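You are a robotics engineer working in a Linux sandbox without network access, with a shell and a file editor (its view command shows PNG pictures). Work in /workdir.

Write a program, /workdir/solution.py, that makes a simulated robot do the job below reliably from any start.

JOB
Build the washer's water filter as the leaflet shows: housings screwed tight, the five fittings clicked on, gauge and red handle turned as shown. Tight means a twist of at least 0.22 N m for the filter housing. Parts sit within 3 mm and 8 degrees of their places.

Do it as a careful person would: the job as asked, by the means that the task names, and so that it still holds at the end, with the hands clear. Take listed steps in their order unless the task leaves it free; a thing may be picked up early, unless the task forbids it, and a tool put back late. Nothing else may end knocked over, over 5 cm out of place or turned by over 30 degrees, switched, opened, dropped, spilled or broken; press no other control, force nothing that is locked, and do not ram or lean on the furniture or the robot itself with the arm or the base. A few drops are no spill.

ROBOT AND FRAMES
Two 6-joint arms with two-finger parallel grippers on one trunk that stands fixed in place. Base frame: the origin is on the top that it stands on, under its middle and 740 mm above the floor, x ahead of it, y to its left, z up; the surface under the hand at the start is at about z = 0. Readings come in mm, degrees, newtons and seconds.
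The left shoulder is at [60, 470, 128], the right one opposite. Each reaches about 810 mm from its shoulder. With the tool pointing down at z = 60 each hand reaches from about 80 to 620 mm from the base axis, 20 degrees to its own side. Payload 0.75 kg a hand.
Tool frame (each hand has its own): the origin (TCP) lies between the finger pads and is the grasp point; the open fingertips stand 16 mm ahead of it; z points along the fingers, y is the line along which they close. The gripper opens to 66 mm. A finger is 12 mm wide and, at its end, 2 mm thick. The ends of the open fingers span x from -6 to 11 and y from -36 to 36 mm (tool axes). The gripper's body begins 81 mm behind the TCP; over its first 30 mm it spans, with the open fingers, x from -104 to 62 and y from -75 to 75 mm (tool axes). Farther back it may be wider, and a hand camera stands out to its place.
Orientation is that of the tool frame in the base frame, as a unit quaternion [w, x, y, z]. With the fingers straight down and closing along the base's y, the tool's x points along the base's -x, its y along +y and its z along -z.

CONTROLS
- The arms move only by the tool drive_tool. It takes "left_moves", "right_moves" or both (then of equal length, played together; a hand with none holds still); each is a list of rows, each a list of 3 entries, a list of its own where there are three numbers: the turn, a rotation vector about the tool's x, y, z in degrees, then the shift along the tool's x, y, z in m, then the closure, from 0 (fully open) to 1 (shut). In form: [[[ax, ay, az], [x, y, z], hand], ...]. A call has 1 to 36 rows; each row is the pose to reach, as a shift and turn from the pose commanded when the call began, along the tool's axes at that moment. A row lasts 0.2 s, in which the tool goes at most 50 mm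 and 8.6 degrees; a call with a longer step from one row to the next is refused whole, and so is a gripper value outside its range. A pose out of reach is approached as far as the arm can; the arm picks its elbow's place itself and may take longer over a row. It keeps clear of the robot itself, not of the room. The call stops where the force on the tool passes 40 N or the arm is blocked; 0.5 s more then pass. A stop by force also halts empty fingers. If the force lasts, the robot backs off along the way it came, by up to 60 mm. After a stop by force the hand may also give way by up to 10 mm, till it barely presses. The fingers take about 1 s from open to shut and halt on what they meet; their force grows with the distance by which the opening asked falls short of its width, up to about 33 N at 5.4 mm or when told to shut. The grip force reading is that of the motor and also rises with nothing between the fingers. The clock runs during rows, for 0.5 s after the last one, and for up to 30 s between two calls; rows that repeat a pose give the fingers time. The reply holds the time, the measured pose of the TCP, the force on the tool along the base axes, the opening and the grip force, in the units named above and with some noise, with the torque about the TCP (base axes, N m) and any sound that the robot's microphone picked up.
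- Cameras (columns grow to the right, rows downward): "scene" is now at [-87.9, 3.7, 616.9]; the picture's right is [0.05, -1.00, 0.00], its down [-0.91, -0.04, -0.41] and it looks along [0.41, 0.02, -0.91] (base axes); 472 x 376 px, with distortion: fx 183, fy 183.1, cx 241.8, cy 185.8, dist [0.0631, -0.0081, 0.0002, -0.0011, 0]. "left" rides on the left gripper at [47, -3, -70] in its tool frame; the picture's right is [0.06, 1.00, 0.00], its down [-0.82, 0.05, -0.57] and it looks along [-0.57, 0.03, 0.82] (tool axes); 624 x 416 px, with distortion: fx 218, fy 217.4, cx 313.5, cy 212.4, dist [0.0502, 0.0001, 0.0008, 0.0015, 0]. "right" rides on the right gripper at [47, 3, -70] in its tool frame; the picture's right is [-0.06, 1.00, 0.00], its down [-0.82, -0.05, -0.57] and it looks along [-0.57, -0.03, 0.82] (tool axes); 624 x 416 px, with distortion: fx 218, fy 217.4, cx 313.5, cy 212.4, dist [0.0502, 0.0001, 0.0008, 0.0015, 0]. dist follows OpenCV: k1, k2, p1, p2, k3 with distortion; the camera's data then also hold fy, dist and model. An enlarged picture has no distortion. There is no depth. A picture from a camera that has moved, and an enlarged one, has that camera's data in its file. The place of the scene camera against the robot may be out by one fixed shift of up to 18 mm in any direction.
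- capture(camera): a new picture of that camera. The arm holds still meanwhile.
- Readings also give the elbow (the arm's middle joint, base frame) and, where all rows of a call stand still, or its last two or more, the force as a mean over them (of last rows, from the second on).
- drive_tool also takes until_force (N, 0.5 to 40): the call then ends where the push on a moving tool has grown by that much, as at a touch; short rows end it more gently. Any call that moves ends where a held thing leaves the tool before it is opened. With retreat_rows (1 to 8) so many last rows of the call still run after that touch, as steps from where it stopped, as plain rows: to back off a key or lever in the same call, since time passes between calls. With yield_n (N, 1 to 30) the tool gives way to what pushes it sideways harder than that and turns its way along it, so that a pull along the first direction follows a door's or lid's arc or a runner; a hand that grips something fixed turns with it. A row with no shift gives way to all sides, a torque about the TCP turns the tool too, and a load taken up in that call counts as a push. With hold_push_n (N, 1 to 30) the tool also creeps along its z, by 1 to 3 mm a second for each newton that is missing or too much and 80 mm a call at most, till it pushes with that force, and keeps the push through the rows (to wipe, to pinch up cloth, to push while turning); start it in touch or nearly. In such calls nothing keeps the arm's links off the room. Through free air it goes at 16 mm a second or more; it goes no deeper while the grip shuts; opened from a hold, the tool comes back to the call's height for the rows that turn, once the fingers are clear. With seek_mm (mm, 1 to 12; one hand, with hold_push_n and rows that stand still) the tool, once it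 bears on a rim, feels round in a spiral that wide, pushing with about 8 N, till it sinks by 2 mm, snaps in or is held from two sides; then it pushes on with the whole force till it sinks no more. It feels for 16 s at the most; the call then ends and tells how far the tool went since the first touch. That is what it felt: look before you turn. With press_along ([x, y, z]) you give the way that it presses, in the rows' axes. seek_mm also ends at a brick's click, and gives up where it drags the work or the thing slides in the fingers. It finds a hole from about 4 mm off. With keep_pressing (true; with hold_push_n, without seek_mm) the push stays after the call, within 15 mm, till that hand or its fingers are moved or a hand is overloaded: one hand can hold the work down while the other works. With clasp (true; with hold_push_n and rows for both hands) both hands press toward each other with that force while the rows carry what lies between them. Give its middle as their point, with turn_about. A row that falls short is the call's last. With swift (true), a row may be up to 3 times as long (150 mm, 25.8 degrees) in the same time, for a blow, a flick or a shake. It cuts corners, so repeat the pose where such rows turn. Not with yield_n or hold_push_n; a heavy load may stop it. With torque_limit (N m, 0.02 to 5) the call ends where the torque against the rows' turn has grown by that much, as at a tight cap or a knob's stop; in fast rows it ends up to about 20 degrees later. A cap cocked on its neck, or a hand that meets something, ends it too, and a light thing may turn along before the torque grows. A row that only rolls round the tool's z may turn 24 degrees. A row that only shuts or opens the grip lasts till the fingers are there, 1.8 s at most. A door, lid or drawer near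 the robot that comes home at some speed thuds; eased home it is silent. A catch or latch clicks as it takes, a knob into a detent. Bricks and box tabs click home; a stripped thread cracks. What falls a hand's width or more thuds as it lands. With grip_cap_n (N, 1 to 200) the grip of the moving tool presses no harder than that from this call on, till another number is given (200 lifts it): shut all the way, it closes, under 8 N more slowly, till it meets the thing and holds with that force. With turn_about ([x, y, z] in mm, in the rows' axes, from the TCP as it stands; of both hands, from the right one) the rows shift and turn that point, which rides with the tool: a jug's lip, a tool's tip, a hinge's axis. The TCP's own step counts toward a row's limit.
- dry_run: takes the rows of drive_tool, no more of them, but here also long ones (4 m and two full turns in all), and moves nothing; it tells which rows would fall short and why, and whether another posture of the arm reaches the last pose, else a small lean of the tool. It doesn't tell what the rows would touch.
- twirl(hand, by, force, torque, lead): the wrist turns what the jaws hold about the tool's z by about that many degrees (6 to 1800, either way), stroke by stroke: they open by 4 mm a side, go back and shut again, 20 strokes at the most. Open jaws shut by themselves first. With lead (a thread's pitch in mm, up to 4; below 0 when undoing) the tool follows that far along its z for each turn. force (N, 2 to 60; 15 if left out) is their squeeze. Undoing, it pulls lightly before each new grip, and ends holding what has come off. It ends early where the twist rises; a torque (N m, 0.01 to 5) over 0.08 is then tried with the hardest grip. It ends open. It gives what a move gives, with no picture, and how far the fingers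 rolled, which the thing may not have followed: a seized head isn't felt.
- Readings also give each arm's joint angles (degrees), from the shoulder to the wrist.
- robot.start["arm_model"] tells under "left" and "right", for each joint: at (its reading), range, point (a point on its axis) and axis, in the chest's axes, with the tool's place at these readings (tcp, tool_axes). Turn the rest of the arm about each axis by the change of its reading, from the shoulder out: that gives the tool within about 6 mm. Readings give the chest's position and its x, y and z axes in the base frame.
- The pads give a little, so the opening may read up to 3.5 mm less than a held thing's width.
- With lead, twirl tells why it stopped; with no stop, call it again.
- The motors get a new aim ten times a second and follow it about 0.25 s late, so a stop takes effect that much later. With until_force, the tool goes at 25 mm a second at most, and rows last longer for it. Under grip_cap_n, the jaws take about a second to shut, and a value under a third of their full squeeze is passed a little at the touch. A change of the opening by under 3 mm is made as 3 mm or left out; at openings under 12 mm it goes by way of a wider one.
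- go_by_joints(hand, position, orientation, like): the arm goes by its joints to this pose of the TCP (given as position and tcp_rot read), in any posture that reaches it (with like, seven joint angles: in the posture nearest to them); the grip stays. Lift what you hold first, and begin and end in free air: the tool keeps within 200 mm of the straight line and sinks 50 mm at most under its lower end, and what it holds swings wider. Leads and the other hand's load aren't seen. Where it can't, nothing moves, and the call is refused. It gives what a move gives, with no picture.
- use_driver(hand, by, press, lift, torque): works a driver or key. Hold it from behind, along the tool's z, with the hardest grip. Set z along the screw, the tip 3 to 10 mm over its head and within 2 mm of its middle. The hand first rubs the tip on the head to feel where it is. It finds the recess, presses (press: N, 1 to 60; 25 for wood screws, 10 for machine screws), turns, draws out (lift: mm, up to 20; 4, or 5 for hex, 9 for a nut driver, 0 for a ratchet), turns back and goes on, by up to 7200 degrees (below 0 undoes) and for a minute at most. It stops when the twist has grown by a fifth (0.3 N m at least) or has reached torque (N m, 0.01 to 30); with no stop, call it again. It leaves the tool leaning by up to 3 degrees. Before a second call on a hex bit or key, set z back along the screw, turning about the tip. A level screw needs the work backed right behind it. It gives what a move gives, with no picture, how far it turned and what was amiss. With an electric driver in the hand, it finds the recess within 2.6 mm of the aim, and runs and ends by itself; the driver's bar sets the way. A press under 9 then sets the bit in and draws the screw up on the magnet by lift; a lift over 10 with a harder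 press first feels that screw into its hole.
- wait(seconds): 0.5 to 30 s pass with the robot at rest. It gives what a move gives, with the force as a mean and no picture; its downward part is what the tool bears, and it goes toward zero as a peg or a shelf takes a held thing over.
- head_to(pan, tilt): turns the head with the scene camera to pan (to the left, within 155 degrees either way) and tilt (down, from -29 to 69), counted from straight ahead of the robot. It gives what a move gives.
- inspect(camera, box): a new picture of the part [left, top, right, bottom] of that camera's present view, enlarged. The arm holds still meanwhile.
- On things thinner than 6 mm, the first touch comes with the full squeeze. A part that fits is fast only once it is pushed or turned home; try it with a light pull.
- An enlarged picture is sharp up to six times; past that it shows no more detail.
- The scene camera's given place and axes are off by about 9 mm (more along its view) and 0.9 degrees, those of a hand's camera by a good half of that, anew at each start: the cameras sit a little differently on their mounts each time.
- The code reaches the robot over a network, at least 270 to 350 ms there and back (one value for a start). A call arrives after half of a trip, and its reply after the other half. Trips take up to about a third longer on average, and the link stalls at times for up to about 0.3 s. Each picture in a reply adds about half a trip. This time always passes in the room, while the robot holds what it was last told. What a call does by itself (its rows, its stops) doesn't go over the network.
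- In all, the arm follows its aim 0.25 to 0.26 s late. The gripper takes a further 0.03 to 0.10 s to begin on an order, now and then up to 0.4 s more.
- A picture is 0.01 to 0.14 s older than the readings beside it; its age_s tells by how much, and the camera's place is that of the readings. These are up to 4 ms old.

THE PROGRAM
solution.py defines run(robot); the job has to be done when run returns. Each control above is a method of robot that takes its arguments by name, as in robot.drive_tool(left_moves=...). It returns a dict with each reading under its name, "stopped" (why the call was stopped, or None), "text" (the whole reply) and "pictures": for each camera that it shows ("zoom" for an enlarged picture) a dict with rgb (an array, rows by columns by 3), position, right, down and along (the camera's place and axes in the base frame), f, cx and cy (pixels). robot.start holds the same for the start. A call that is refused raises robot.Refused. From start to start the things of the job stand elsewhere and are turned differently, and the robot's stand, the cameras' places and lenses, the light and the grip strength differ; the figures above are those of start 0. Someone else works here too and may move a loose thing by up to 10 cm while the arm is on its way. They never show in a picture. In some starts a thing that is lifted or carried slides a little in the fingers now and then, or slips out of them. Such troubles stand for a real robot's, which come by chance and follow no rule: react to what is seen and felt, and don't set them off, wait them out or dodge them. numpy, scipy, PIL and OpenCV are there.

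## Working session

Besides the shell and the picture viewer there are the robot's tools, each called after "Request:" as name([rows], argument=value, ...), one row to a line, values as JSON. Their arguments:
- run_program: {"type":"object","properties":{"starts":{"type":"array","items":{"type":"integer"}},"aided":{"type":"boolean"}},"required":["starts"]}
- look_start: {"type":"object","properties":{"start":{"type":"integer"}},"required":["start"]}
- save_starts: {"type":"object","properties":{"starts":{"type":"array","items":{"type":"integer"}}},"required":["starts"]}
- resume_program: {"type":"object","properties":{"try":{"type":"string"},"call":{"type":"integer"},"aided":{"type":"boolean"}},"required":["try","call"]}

Start 0 reads:
time_s: 0.0
left_position: [385.3, 357.7, 262.5]
left_tcp_rot: [-0.004, 0.0, 1.0, 0.002]
left_wrist_force: [-0.2, -0.5, -0.6]
left_wrist_torque: [-0.01, -0.04, 0.0]
left_width: 66.0
left_gripper_force: 0.0
left_joint angles: [19.1, -2.3, 0.0, 86.2, -0.1, 96.8, 19.0]
left_elbow: [105.2, 454.2, 430.1]
right_position: [348.3, -64.3, 223.8]
right_tcp_rot: [-0.004, -0.001, 1.0, -0.006]
right_wrist_force: [-1.2, -0.9, 0.4]
right_wrist_torque: [0.02, 0.01, 0.02]
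right_width: 66.0
right_gripper_force: 0.1
right_joint angles: [54.6, 32.1, 0.0, 43.8, 0.0, 105.0, 54.5]
right_elbow: [182.0, -299.2, 349.9]
chest position: [-0.1, -0.1, 127.9]
chest axes: [[1.0, -0.0004, 0.0], [0.0004, 1.0, 0.0], [0.0, 0.0, 1.0]]
head pan, tilt: [2.8, 65.9]
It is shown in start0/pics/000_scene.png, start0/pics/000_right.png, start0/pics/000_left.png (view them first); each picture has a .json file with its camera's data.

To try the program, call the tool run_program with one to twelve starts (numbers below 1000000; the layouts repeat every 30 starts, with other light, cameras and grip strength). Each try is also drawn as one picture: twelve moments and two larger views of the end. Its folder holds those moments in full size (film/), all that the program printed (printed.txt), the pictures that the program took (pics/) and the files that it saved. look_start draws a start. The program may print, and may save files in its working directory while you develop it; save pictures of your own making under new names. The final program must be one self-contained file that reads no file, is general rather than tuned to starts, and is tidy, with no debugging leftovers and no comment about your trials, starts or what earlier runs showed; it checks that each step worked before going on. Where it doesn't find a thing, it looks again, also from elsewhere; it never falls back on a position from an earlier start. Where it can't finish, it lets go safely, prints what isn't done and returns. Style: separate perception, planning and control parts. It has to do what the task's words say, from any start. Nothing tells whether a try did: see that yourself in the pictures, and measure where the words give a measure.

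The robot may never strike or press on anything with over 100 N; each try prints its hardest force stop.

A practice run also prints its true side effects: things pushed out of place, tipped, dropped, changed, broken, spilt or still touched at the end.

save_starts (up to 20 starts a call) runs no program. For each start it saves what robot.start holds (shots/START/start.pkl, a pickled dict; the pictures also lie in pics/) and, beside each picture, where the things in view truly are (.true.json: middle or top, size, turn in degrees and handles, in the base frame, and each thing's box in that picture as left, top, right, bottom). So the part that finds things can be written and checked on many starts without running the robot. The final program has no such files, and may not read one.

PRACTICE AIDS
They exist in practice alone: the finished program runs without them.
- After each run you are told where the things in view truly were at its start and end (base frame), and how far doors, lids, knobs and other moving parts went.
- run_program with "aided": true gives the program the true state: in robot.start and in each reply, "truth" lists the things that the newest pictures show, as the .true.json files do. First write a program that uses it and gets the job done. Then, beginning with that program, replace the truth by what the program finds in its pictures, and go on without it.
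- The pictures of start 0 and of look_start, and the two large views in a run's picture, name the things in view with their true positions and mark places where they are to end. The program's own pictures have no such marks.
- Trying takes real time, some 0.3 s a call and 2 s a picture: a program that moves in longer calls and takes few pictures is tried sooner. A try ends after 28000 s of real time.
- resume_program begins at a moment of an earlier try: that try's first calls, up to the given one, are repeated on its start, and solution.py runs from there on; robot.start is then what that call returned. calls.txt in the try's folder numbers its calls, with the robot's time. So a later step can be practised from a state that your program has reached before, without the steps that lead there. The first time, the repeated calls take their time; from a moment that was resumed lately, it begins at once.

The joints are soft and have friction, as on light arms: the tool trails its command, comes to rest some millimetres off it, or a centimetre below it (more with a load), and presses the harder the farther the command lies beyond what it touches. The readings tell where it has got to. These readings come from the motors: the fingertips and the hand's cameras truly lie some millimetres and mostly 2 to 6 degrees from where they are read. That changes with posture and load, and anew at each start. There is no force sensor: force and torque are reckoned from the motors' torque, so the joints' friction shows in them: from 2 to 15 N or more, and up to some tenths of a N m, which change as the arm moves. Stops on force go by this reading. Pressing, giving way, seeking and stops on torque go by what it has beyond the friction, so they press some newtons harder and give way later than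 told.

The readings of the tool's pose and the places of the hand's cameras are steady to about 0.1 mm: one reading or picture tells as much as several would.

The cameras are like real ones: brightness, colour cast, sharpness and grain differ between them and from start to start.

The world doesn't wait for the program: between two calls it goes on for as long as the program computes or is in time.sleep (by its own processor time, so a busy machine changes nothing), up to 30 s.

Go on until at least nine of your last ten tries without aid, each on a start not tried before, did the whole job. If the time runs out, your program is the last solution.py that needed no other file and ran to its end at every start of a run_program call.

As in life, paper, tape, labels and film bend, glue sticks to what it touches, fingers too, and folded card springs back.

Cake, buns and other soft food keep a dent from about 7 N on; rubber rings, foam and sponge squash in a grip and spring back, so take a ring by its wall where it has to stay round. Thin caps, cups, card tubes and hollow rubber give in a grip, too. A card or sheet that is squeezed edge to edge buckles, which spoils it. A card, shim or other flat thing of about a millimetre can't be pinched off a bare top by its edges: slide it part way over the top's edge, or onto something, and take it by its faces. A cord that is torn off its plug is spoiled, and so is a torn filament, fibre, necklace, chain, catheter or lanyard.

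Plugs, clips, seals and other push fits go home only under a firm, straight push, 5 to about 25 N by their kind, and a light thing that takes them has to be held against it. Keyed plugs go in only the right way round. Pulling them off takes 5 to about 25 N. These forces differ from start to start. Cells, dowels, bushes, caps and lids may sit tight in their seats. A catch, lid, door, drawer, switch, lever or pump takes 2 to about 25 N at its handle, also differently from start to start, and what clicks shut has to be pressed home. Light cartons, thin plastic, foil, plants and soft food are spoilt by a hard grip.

```bash
cd /workdir; ls -laR . | head -50; cat start0/pics/*.json; nproc; free -g; python3 -V
```

```text
.:
total 16
drwxr-xr-x  4 agent agent 4096 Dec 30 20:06 .
drwxr-xr-x 22 root  root  4096 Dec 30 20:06 ..
drwxr-xr-x  2 agent agent 4096 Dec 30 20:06 pics
drwxr-xr-x  3 agent agent 4096 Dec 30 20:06 start0

./pics:
total 8
drwxr-xr-x 2 agent agent 4096 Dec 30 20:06 .
drwxr-xr-x 4 agent agent 4096 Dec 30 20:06 ..

./start0:
total 12
drwxr-xr-x 3 agent agent 4096 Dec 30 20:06 .
drwxr-xr-x 4 agent agent 4096 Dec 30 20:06 ..
drwxr-xr-x 2 agent agent 4096 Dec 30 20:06 pics

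./start0/pics:
total 904
drwxr-xr-x 2 agent agent   4096 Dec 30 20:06 .
drwxr-xr-x 3 agent agent   4096 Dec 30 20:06 ..
-rw-r--r-- 1 agent agent    271 Jan  1  1970 000_left.json
-rw-r--r-- 1 agent agent 270101 Jan  1  1970 000_left.png
-rw-r--r-- 1 agent agent    271 Jan  1  1970 000_right.json
-rw-r--r-- 1 agent agent 354324 Jan  1  1970 000_right.png
-rw-r--r-- 1 agent agent    271 Jan  1  1970 000_scene.json
-rw-r--r-- 1 agent agent 275276 Jan  1  1970 000_scene.png
{"position": [338.2, 354.0, 332.5], "right": [-0.0589, 0.9982, 0.0066], "down": [0.8231, 0.0449, 0.566], "along": [0.5647, 0.0388, -0.8244], "f": 218.0, "cx": 313.5, "cy": 212.4, "fy": 217.4, "dist": [0.0502, 0.0001, 0.0008, 0.0015, 0], "model": "radial", "age_s": 0.033}{"position": [302.2, -60.5, 294.6], "right": [0.059, 0.9982, -0.0117], "down": [0.8231, -0.042, 0.5663], "along": [0.5649, -0.0431, -0.824], "f": 218.0, "cx": 313.5, "cy": 212.4, "fy": 217.4, "dist": [0.0502, 0.0001, 0.0008, 0.0015, 0], "model": "radial", "age_s": 0.035}{"position": [-87.9, 3.7, 616.9], "right": [0.0493, -0.9988, 0.0], "down": [-0.9118, -0.045, -0.4082], "along": [0.4077, 0.0201, -0.9129], "f": 183.0, "cx": 241.8, "cy": 185.8, "fy": 183.1, "dist": [0.0631, -0.0081, 0.0002, -0.0011, 0], "model": "radial", "age_s": 0.032}2
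               total        used        free      shared  buff/cache   available
Mem:               3           0           3           0           0           3
Swap:              0           0           0
Python 3.13.15
```

View /workdir/start0/pics/000_scene.png

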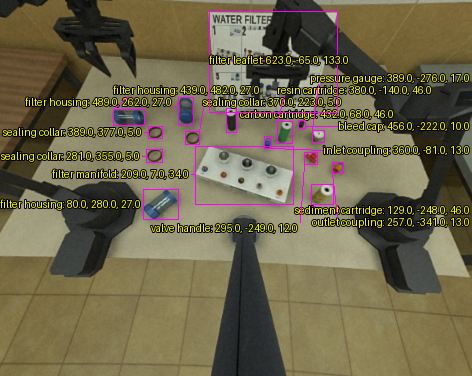

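View /workdir/start0/pics/000_right.png

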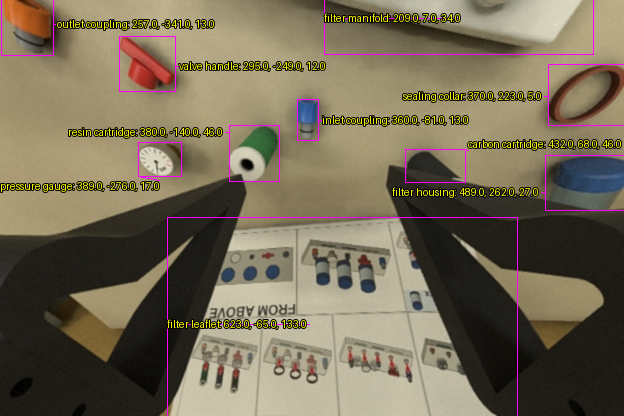

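View /workdir/start0/pics/000_left.png

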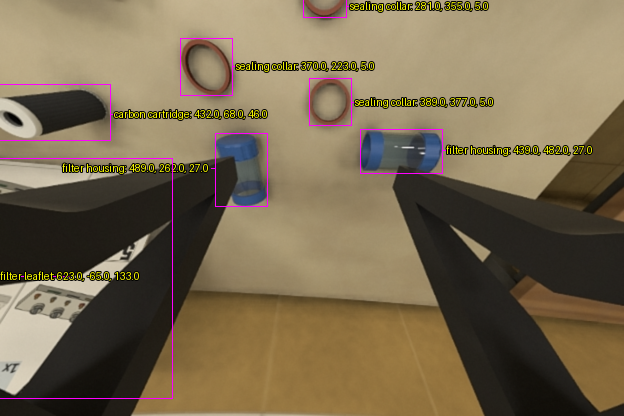

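Request:
save_starts(starts=[0,1,2,3,4,5,6,7,8,9,10,11,12,13,14,15,16,17,18,19])

```text
shots/0: start.pkl, pics/000_scene.true.json, pics/000_right.true.json, pics/000_left.true.json
shots/1: start.pkl, pics/000_scene.true.json, pics/000_right.true.json, pics/000_left.true.json
shots/2: start.pkl, pics/000_scene.true.json, pics/000_right.true.json, pics/000_left.true.json
shots/3: start.pkl, pics/000_scene.true.json, pics/000_right.true.json, pics/000_left.true.json
shots/4: start.pkl, pics/000_scene.true.json, pics/000_right.true.json, pics/000_left.true.json
shots/5: start.pkl, pics/000_scene.true.json, pics/000_right.true.json, pics/000_left.true.json
shots/6: start.pkl, pics/000_scene.true.json, pics/000_right.true.json, pics/000_left.true.json
shots/7: start.pkl, pics/000_scene.true.json, pics/000_right.true.json, pics/000_left.true.json
shots/8: start.pkl, pics/000_scene.true.json, pics/000_right.true.json, pics/000_left.true.json
shots/9: start.pkl, pics/000_scene.true.json, pics/000_right.true.json, pics/000_left.true.json
shots/10: start.pkl, pics/000_scene.true.json, pics/000_right.true.json, pics/000_left.true.json
shots/11: start.pkl, pics/000_scene.true.json, pics/000_right.true.json, pics/000_left.true.json
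shots/12: start.pkl, pics/000_scene.true.json, pics/000_right.true.json, pics/000_left.true.json
shots/13: start.pkl, pics/000_scene.true.json, pics/000_right.true.json, pics/000_left.true.json
shots/14: start.pkl, pics/000_scene.true.json, pics/000_right.true.json, pics/000_left.true.json
shots/15: start.pkl, pics/000_scene.true.json, pics/000_right.true.json, pics/000_left.true.json
shots/16: start.pkl, pics/000_scene.true.json, pics/000_right.true.json, pics/000_left.true.json
shots/17: start.pkl, pics/000_scene.true.json, pics/000_right.true.json, pics/000_left.true.json
shots/18: start.pkl, pics/000_scene.true.json, pics/000_right.true.json, pics/000_left.true.json
shots/19: start.pkl, pics/000_scene.true.json, pics/000_right.true.json, pics/000_left.true.json
```

Request:
look_start(start=1)

```text
time_s: 0.0
left_position: [367.6, 200.5, 226.0]
left_tcp_rot: [-0.003, 0.001, 1.0, 0.004]
left_wrist_force: [0.5, 0.1, 0.1]
left_wrist_torque: [-0.01, 0.01, -0.02]
left_width: 66.0
left_gripper_force: 0.0
left_joint angles: [41.2, 10.1, 0.0, 77.4, 0.0, 93.1, 41.1]
left_elbow: [144.0, 397.0, 413.2]
right_position: [344.9, -81.3, 224.3]
right_tcp_rot: [-0.004, 0.0, 1.0, -0.006]
right_wrist_force: [-0.8, 0.1, 0.5]
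right_wrist_torque: [0.04, 0.01, -0.01]
right_width: 66.0
right_gripper_force: 0.1
right_joint angles: [53.8, 27.2, 0.0, 51.9, 0.0, 101.7, 53.7]
right_elbow: [172.0, -316.8, 368.0]
chest position: [-0.1, 0.1, 128.1]
chest axes: [[1.0, -0.0004, 0.0], [0.0004, 1.0, 0.0], [0.0, 0.0, 1.0]]
head pan, tilt: [1.7, 54.7]
pictures: runs/002_start1/pics/000_scene.png, runs/002_start1/pics/000_right.png, runs/002_start1/pics/000_left.png
```

```bash
cd /workdir; cat shots/0/pics/000_scene.true.json; python3 -c "
import pickle
d=pickle.load(open('shots/0/start.pkl','rb'))
for k,v in d.items():
    if k=='pictures':
        for c,p in v.items(): print(c,{a:(b if a!='rgb' else b.shape) for a,b in p.items()})
    else: print(k,v)
"; pip list 2>/dev/null
```

```text
{"time_s": 0.0, "things": [{"name": "filter manifold", "centre": [209.0, 7.0, 34.0], "size": [330.0, 128.0, 68.0], "yaw": -107.0, "tilt": 0, "foot_top_z": [0.0, 68.0], "box": [195, 146, 293, 204]}, {"name": "sealing collar", "centre": [389.0, 377.0, 5.0], "size": [54.0, 54.0, 9.0], "yaw": -160.0, "tilt": 0, "foot_top_z": [0.0, 9.0], "box": [148, 126, 162, 138]}, {"name": "sediment cartridge", "centre": [129.0, -248.0, 46.0], "size": [35.0, 35.0, 92.0], "yaw": 86.0, "tilt": 0, "foot_top_z": [0.0, 92.0], "box": [311, 184, 333, 204]}, {"name": "sealing collar", "centre": [281.0, 355.0, 5.0], "size": [54.0, 54.0, 9.0], "yaw": -132.0, "tilt": 0, "foot_top_z": [0.0, 9.0], "box": [146, 149, 162, 162]}, {"name": "carbon cartridge", "centre": [432.0, 68.0, 46.0], "size": [35.0, 35.0, 92.0], "yaw": -35.0, "tilt": 0, "foot_top_z": [0.0, 92.0], "box": [226, 108, 236, 132]}, {"name": "sealing collar", "centre": [370.0, 223.0, 5.0], "size": [54.0, 54.0, 9.0], "yaw": 127.0, "tilt": 0, "foot_top_z": [0.0, 9.0], "box": [185, 131, 199, 144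]}, {"name": "resin cartridge", "centre": [380.0, -140.0, 46.0], "size": [35.0, 35.0, 92.0], "yaw": 62.0, "tilt": 0, "foot_top_z": [0.0, 92.0], "box": [277, 121, 292, 143]}, {"name": "filter housing", "centre": [489.0, 262.0, 27.0], "size": [54.0, 54.0, 92.0], "yaw": 9.0, "tilt": 90, "foot_top_z": [0.0, 54.0], "box": [178, 97, 193, 124]}, {"name": "filter housing", "centre": [80.0, 280.0, 27.0], "size": [54.0, 54.0, 92.0], "yaw": -42.0, "tilt": 90, "foot_top_z": [0.0, 54.0], "box": [143, 189, 178, 219]}, {"name": "filter housing", "centre": [439.0, 482.0, 27.0], "size": [54.0, 54.0, 92.0], "yaw": -87.0, "tilt": 90, "foot_top_z": [0.0, 54.0], "box": [113, 109, 144, 125]}, {"name": "inlet coupling", "centre": [360.0, -81.0, 13.0], "size": [25.0, 25.0, 42.0], "yaw": -8.0, "tilt": 90, "foot_top_z": [0.0, 25.0], "box": [264, 136, 271, 148]}, {"name": "outlet coupling", "centre": [257.0, -341.0, 13.0], "size": [25.0, 25.0, 42.0], "yaw": -41.0, "tilt": 90, "foot_top_z": [0.0, 25.0], "box": [332, 162, 343, 173]}, {"name": "valve handle", "centre": [295.0, -249.0, 12.0], "size": [48.0, 24.0, 30.0], "yaw": -137.0, "tilt": 90, "foot_top_z": [0.0, 24.0], "box": [304, 152, 317, 164]}, {"name": "bleed cap", "centre": [456.0, -222.0, 10.0], "size": [21.0, 21.0, 20.0], "yaw": -34.0, "tilt": 0, "foot_top_z": [0.0, 20.0], "box": [298, 120, 305, 128]}, {"name": "pressure gauge", "centre": [389.0, -276.0, 17.0], "size": [41.0, 41.0, 34.0], "yaw": 112.0, "tilt": 0, "foot_top_z": [0.0, 34.0], "box": [312, 130, 324, 142]}, {"name": "filter leaflet", "centre": [623.0, -65.0, 133.0], "size": [420.0, 193.0, 265.0], "yaw": -89.0, "tilt": 0, "foot_top_z": [0.0, 265.0], "box": [209, 11, 337, 112]}]}stopped None
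text time_s: 0.0
left_position: [385.3, 357.7, 262.5]
left_tcp_rot: [-0.004, 0.0, 1.0, 0.002]
left_wrist_force: [-0.2, -0.5, -0.6]
left_wrist_torque: [-0.01, -0.04, 0.0]
left_width: 66.0
left_gripper_force: 0.0
left_joint angles: [19.1, -2.3, 0.0, 86.2, -0.1, 96.8, 19.0]
left_elbow: [105.2, 454.2, 430.1]
right_position: [348.3, -64.3, 223.8]
right_tcp_rot: [-0.004, -0.001, 1.0, -0.006]
right_wrist_force: [-1.2, -0.9, 0.4]
right_wrist_torque: [0.02, 0.01, 0.02]
right_width: 66.0
right_gripper_force: 0.1
right_joint angles: [54.6, 32.1, 0.0, 43.8, 0.0, 105.0, 54.5]
right_elbow: [182.0, -299.2, 349.9]
chest position: [-0.1, -0.1, 127.9]
chest axes: [[1.0, -0.0004, 0.0], [0.0004, 1.0, 0.0], [0.0, 0.0, 1.0]]
head pan, tilt: [2.8, 65.9]
time_s 0.0
left_position [385.3, 357.7, 262.5]
left_tcp_rot [-0.004, 0.0, 1.0, 0.002]
left_wrist_force [-0.2, -0.5, -0.6]
left_wrist_torque [-0.01, -0.04, 0.0]
left_width 66.0
left_gripper_force 0.0
left_joint angles [19.1, -2.3, 0.0, 86.2, -0.1, 96.8, 19.0]
left_elbow [105.2, 454.2, 430.1]
right_position [348.3, -64.3, 223.8]
right_tcp_rot [-0.004, -0.001, 1.0, -0.006]
right_wrist_force [-1.2, -0.9, 0.4]
right_wrist_torque [0.02, 0.01, 0.02]
right_width 66.0
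right_gripper_force 0.1
right_joint angles [54.6, 32.1, 0.0, 43.8, 0.0, 105.0, 54.5]
right_elbow [182.0, -299.2, 349.9]
chest position [-0.1, -0.1, 127.9]
chest axes [[1.0, -0.0004, 0.0], [0.0004, 1.0, 0.0], [0.0, 0.0, 1.0]]
head pan, tilt [2.8, 65.9]
scene {'position': array([-87.9,   3.7, 616.9]), 'right': array([ 0.0493, -0.9988,  0.    ]), 'down': array([-0.9118, -0.045 , -0.4082]), 'along': array([ 0.4077,  0.0201, -0.9129]), 'f': 183.0, 'cx': 241.8, 'cy': 185.8, 'fy': 183.1, 'dist': array([ 0.0631, -0.0081,  0.0002, -0.0011,  0.    ]), 'model': 'radial', 'age_s': 0.032, 'rgb': (376, 472, 3)}
right {'position': array([302.2, -60.5, 294.6]), 'right': array([ 0.059 ,  0.9982, -0.0117]), 'down': array([ 0.8231, -0.042 ,  0.5663]), 'along': array([ 0.5649, -0.0431, -0.824 ]), 'f': 218.0, 'cx': 313.5, 'cy': 212.4, 'fy': 217.4, 'dist': array([0.0502, 0.0001, 0.0008, 0.0015, 0.    ]), 'model': 'radial', 'age_s': 0.035, 'rgb': (416, 624, 3)}
left {'position': array([338.2, 354. , 332.5]), 'right': array([-0.0589,  0.9982,  0.0066]), 'down': array([0.8231, 0.0449, 0.566 ]), 'along': array([ 0.5647,  0.0388, -0.8244]), 'f': 218.0, 'cx': 313.5, 'cy': 212.4, 'fy': 217.4, 'dist': array([0.0502, 0.0001, 0.0008, 0.0015, 0.    ]), 'model': 'radial', 'age_s': 0.033, 'rgb': (416, 624, 3)}
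arm_model {'left': {'at': [19.08, -2.28, 0.0, 86.16, -0.07, 96.76, 19.03], 'range': [[-175.0, 175.0], [-104.0, 70.0], [0.0, 0.0], [2.0, 178.0], [-175.0, 175.0], [-105.0, 126.0], [-175.0, 175.0]], 'point': [[60.0, 470.0, -48.0], [60.0, 470.0, 0.0], [60.0, 470.0, 0.0], [105.0, 454.5, 302.2], [292.9, 389.5, 323.5], [386.9, 357.0, 334.1], [385.8, 357.5, 229.4]], 'axis': [[0.0, 0.0, -1.0], [0.3268, 0.9451, 0.0], [0.0, 0.0, 0.0], [0.3268, 0.9451, 0.0], [-0.9397, 0.325, -0.1066], [0.3267, 0.9451, 0.0013], [0.0101, -0.0049, 0.9999]], 'slides': [False, False, False, False, False, False, False], 'tcp': [384.9, 357.9, 134.4], 'tool_axes': [[-1.0, -0.0001, 0.0093], [0.0, 1.0, 0.0049], [-0.0093, 0.0049, -0.9999]]}, 'right': {'at': [54.6, 32.13, 0.0, 43.76, 0.05, 105.01, 54.47], 'range': [[-175.0, 175.0], [-104.0, 70.0], [0.0, 0.0], [2.0, 178.0], [-175.0, 175.0], [-105.0, 126.0], [-175.0, 175.0]], 'point': [[60.0, -470.0, -48.0], [60.0, -470.0, 0.0], [60.0, -470.0, 0.0], [181.7, -298.8, 222.4], [294.0, -140.7, 271.2], [350.2, -61.7, 295.5], [349.2, -63.0, 190.8]], 'axis': [[0.0, 0.0, 1.0], [-0.8151, 0.5794, 0.0], [0.0, 0.0, 0.0], [-0.8151, 0.5794, 0.0], [0.5619, 0.7905, 0.2437], [-0.8152, 0.5792, 0.0008], [-0.0099, -0.0124, -0.9999]], 'slides': [False, False, False, False, False, False, False], 'tcp': [348.3, -64.2, 95.8], 'tool_axes': [[-1.0, -0.0016, 0.0091], [-0.0017, 0.9999, -0.0124], [-0.0091, -0.0124, -0.9999]]}}
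```

View /workdir/runs/002_start1/pics/000_scene.png

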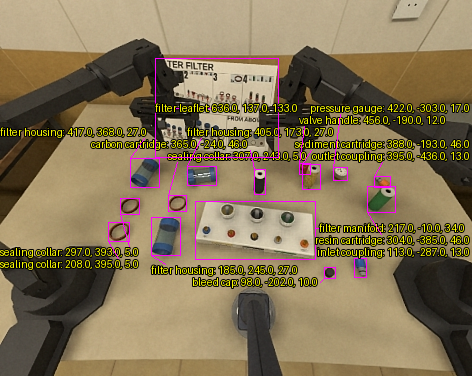

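```bash
cd /workdir; cat > solution.py <<'EOF'
import numpy as np
from PIL import Image
def run(robot):
    r=robot.go_by_joints(hand="right",position=[300,-450,300],orientation=[0,0,1,0])
    print(r["text"])
    r=robot.go_by_joints(hand="left",position=[300,450,300],orientation=[0,0,1,0])
    print(r["text"])
    r=robot.head_to(pan=-5,tilt=40)
    print(r["text"])
    r=robot.capture(camera="scene")
    print(r["text"])
    r=robot.inspect(camera="scene",box=[160,80,330,215])
    print(r["text"]); print({k:(v if k!='rgb' else v.shape) for k,v in r["pictures"]["zoom"].items()})
    for b in ([170,90,250,150],[240,90,320,150],[170,140,250,200],[240,140,320,200]):
        r=robot.inspect(camera="scene",box=b)
        print({k:(v if k!='rgb' else v.shape) for k,v in r["pictures"]["zoom"].items()})
    r=robot.head_to(pan=0,tilt=62)
    r=robot.capture(camera="scene")
    r=robot.inspect(camera="scene",box=[180,140,300,225])
    r=robot.inspect(camera="scene",box=[250,110,350,220])
    r=robot.inspect(camera="scene",box=[100,100,220,230])
EOF
```

```text
(no output)
```

Request:
run_program(starts=[0], aided=true)

```text
start 0: the program ran to its end; ended at 12 s after 14 calls; force stops 0; side effects: none; picture: runs/003_start0/film.png
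truly, at the start (base frame, mm): filter manifold middle [209.0, 7.0, 34.0], turned -107.0 degrees; sealing collar middle [389.0, 377.0, 5.0], turned -160.0 degrees; sediment cartridge middle [129.0, -248.0, 46.0], turned 86.0 degrees; sealing collar middle [281.0, 355.0, 5.0], turned -132.0 degrees; carbon cartridge middle [432.0, 68.0, 46.0], turned -35.0 degrees; sealing collar middle [370.0, 223.0, 5.0], turned 127.0 degrees; resin cartridge middle [380.0, -140.0, 46.0], turned 62.0 degrees; filter housing middle [489.0, 262.0, 27.0], turned 9.0 degrees; filter housing middle [80.0, 280.0, 27.0], turned -42.0 degrees; filter housing middle [439.0, 482.0, 27.0], turned -87.0 degrees; inlet coupling middle [360.0, -81.0, 13.0], turned -8.0 degrees; outlet coupling middle [257.0, -341.0, 13.0], turned -41.0 degrees; valve handle middle [295.0, -249.0, 12.0], turned -137.0 degrees; bleed cap middle [456.0, -222.0, 10.0], turned -34.0 degrees; pressure gauge middle [389.0, -276.0, 17.0], turned 112.0 degrees; filter leaflet middle [623.0, -65.0, 133.0], turned -89.0 degrees
truly, at the end (base frame, mm): filter manifold middle [209.0, 7.0, 34.0], turned -107.0 degrees; sealing collar middle [389.0, 377.0, 5.0], turned -160.0 degrees; sediment cartridge middle [129.0, -248.0, 46.0], turned 86.0 degrees; sealing collar middle [281.0, 355.0, 5.0], turned -132.0 degrees; carbon cartridge middle [432.0, 68.0, 46.0], turned -35.0 degrees; sealing collar middle [370.0, 223.0, 5.0], turned 127.0 degrees; resin cartridge middle [380.0, -140.0, 46.0], turned 62.0 degrees; filter housing middle [489.0, 262.0, 27.0], turned 9.0 degrees; filter housing middle [80.0, 280.0, 27.0], turned -42.0 degrees; filter housing middle [439.0, 482.0, 27.0], turned -87.0 degrees; inlet coupling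 middle [360.0, -81.0, 13.0], turned -8.0 degrees; outlet coupling middle [257.0, -341.0, 13.0], turned -41.0 degrees; valve handle middle [295.0, -249.0, 12.0], turned -137.0 degrees; bleed cap middle [456.0, -222.0, 10.0], turned -34.0 degrees; pressure gauge middle [389.0, -276.0, 17.0], turned 112.0 degrees
[16.2, 473.9, 430.9]
right_position: [303.3, -449.5, 294.9]
right_tcp_rot: [-0.011, 0.002, 1.0, -0.002]
right_wrist_force: [8.4, 0.9, 7.0]
right_wrist_torque: [-0.1, 0.25, -0.05]
right_width: 66.0
right_gripper_force: 0.1
right_joint angles: [4.9, -19.6, 0.0, 97.3, -0.1, 103.6, 5.0]
right_elbow: [15.8, -474.0, 431.0]
chest position: [-0.1, -0.1, 127.9]
chest axes: [[1.0, 0.0001, 0.0], [-0.0001, 1.0, 0.0], [0.0, 0.0, 1.0]]
head pan, tilt: [2.8, 65.9]
time_s: 5.0
left_position: [304.4, 449.5, 294.9]
left_tcp_rot: [-0.008, -0.002, 1.0, 0.001]
left_wrist_force: [7.3, -1.4, 4.3]
left_wrist_torque: [0.02, -0.24, 0.05]
left_width: 66.0
left_gripper_force: 0.1
left_joint angles: [4.8, -19.6, 0.0, 97.3, -0.1, 103.3, 4.9]
left_elbow: [16.2, 473.9, 430.9]
right_position: [303.1, -449.5, 294.7]
right_tcp_rot: [-0.011, 0.002, 1.0, -0.002]
right_wrist_force: [7.6, 0.4, 5.1]
right_wrist_torque: [-0.05, 0.2, -0.05]
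right_width: 66.0
right_gripper_force: 0.1
right_joint angles: [4.9, -19.6, 0.0, 97.4, -0.1, 103.6, 5.0]
right_elbow: [15.8, -474.0, 431.0]
chest position: [-0.1, -0.1, 127.9]
chest axes: [[1.0, 0.0, 0.0], [0.0, 1.0, 0.0], [0.0, 0.0, 1.0]]
head pan, tilt: [-4.9, 40.0]
taken
2.82 times; it has an f, cx and cy of its own
{'position': array([-51.8,  -9.2, 658.4]), 'right': array([-0.0855, -0.9963,  0.    ]), 'down': array([-0.6407,  0.055 , -0.7659]), 'along': array([ 0.7631, -0.0655, -0.643 ]), 'f': 515.4, 'cx': 226.8, 'cy': 293.1, 'age_s': 0.031, 'rgb': (376, 472, 3)}
{'position': array([-51.8,  -9.2, 658.4]), 'right': array([-0.0855, -0.9963,  0.    ]), 'down': array([-0.6407,  0.055 , -0.7659]), 'along': array([ 0.7631, -0.0655, -0.643 ]), 'f': 1091.7, 'cx': 422.9, 'cy': 574.7, 'age_s': 0.05, 'rgb': (376, 472, 3)}
{'position': array([-51.8,  -9.2, 658.4]), 'right': array([-0.0855, -0.9963,  0.    ]), 'down': array([-0.6407,  0.055 , -0.7659]), 'along': array([ 0.7631, -0.0655, -0.643 ]), 'f': 1092.8, 'cx': 10.4, 'cy': 575.1, 'age_s': 0.048, 'rgb': (376, 472, 3)}
{'position': array([-51.8,  -9.2, 658.4]), 'right': array([-0.0855, -0.9963,  0.    ]), 'down': array([-0.6407,  0.055 , -0.7659]), 'along': array([ 0.7631, -0.0655, -0.643 ]), 'f': 1089.6, 'cx': 423.0, 'cy': 281.5, 'age_s': 0.053, 'rgb': (376, 472, 3)}
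{'position': array([-51.8,  -9.2, 658.4]), 'right': array([-0.0855, -0.9963,  0.    ]), 'down': array([-0.6407,  0.055 , -0.7659]), 'along': array([ 0.7631, -0.0655, -0.643 ]), 'f': 1090.6, 'cx': 10.4, 'cy': 281.6, 'age_s': 0.035, 'rgb': (376, 472, 3)}
```

```bash
cd /workdir; ls -R runs/003_start0; cat runs/003_start0/calls.txt
```

```text
runs/003_start0:
calls.txt
film
film.png
pics
printed.txt
solution.py

runs/003_start0/film:
00_0s.png
01_0s.png
02_5s.png
03_5s.png
04_5s.png
05_5s.png
06_5s.png
07_10s.png
08_10s.png
09_10s.png
10_12s.png
11_12s.png

runs/003_start0/pics:
000_left.json
000_left.png
000_right.json
000_right.png
000_scene.json
000_scene.png
005_scene.json
005_scene.png
006_zoom.json
006_zoom.png
007_zoom.json
007_zoom.png
008_zoom.json
008_zoom.png
009_zoom.json
009_zoom.png
010_zoom.json
010_zoom.png
012_scene.json
012_scene.png
013_zoom.json
013_zoom.png
014_zoom.json
014_zoom.png
015_zoom.json
015_zoom.png
1 1.9 s go_by_joints
2 3.4 s go_by_joints
3 5.0 s head_to
4 5.4 s capture
5 5.9 s inspect
6 6.3 s inspect
7 6.9 s inspect
8 7.3 s inspect
9 7.8 s inspect
10 9.5 s head_to
11 9.9 s capture
12 10.4 s inspect
13 10.8 s inspect
14 11.3 s inspect
```

View /workdir/runs/003_start0/pics/006_zoom.png

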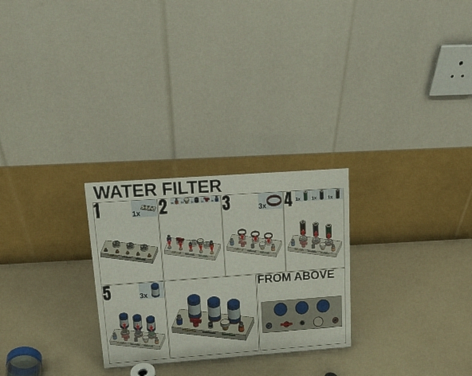

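```bash
cd /workdir; cat > mont.py <<'EOF'
import sys
from PIL import Image, ImageDraw
def mont(files,out,cols=2,scale=1.0,label=True):
    ims=[Image.open(f).convert('RGB') for f in files]
    ims=[i.resize((int(i.width*scale),int(i.height*scale)),Image.LANCZOS) for i in ims]
    w=max(i.width for i in ims);h=max(i.height for i in ims)
    rows=(len(ims)+cols-1)//cols
    M=Image.new('RGB',(w*cols,h*rows))
    for k,i in enumerate(ims):
        if label: ImageDraw.Draw(i).text((2,2),'/'.join(files[k].split('/')[-3:]).replace('/pics',''),fill=(255,0,255))
        M.paste(i,((k%cols)*w,(k//cols)*h))
    M.save(out)
if __name__=='__main__':
    mont(sys.argv[4:],sys.argv[1],int(sys.argv[2]),float(sys.argv[3]))
EOF
mkdir -p v; python3 mont.py v/a.png 2 1.6 runs/003_start0/pics/0{07,08,09,10}_zoom.png; python3 mont.py v/b.png 2 1.6 runs/003_start0/pics/0{13,14,15}_zoom.png runs/003_start0/pics/012_scene.png
```

```text
(no output)
```

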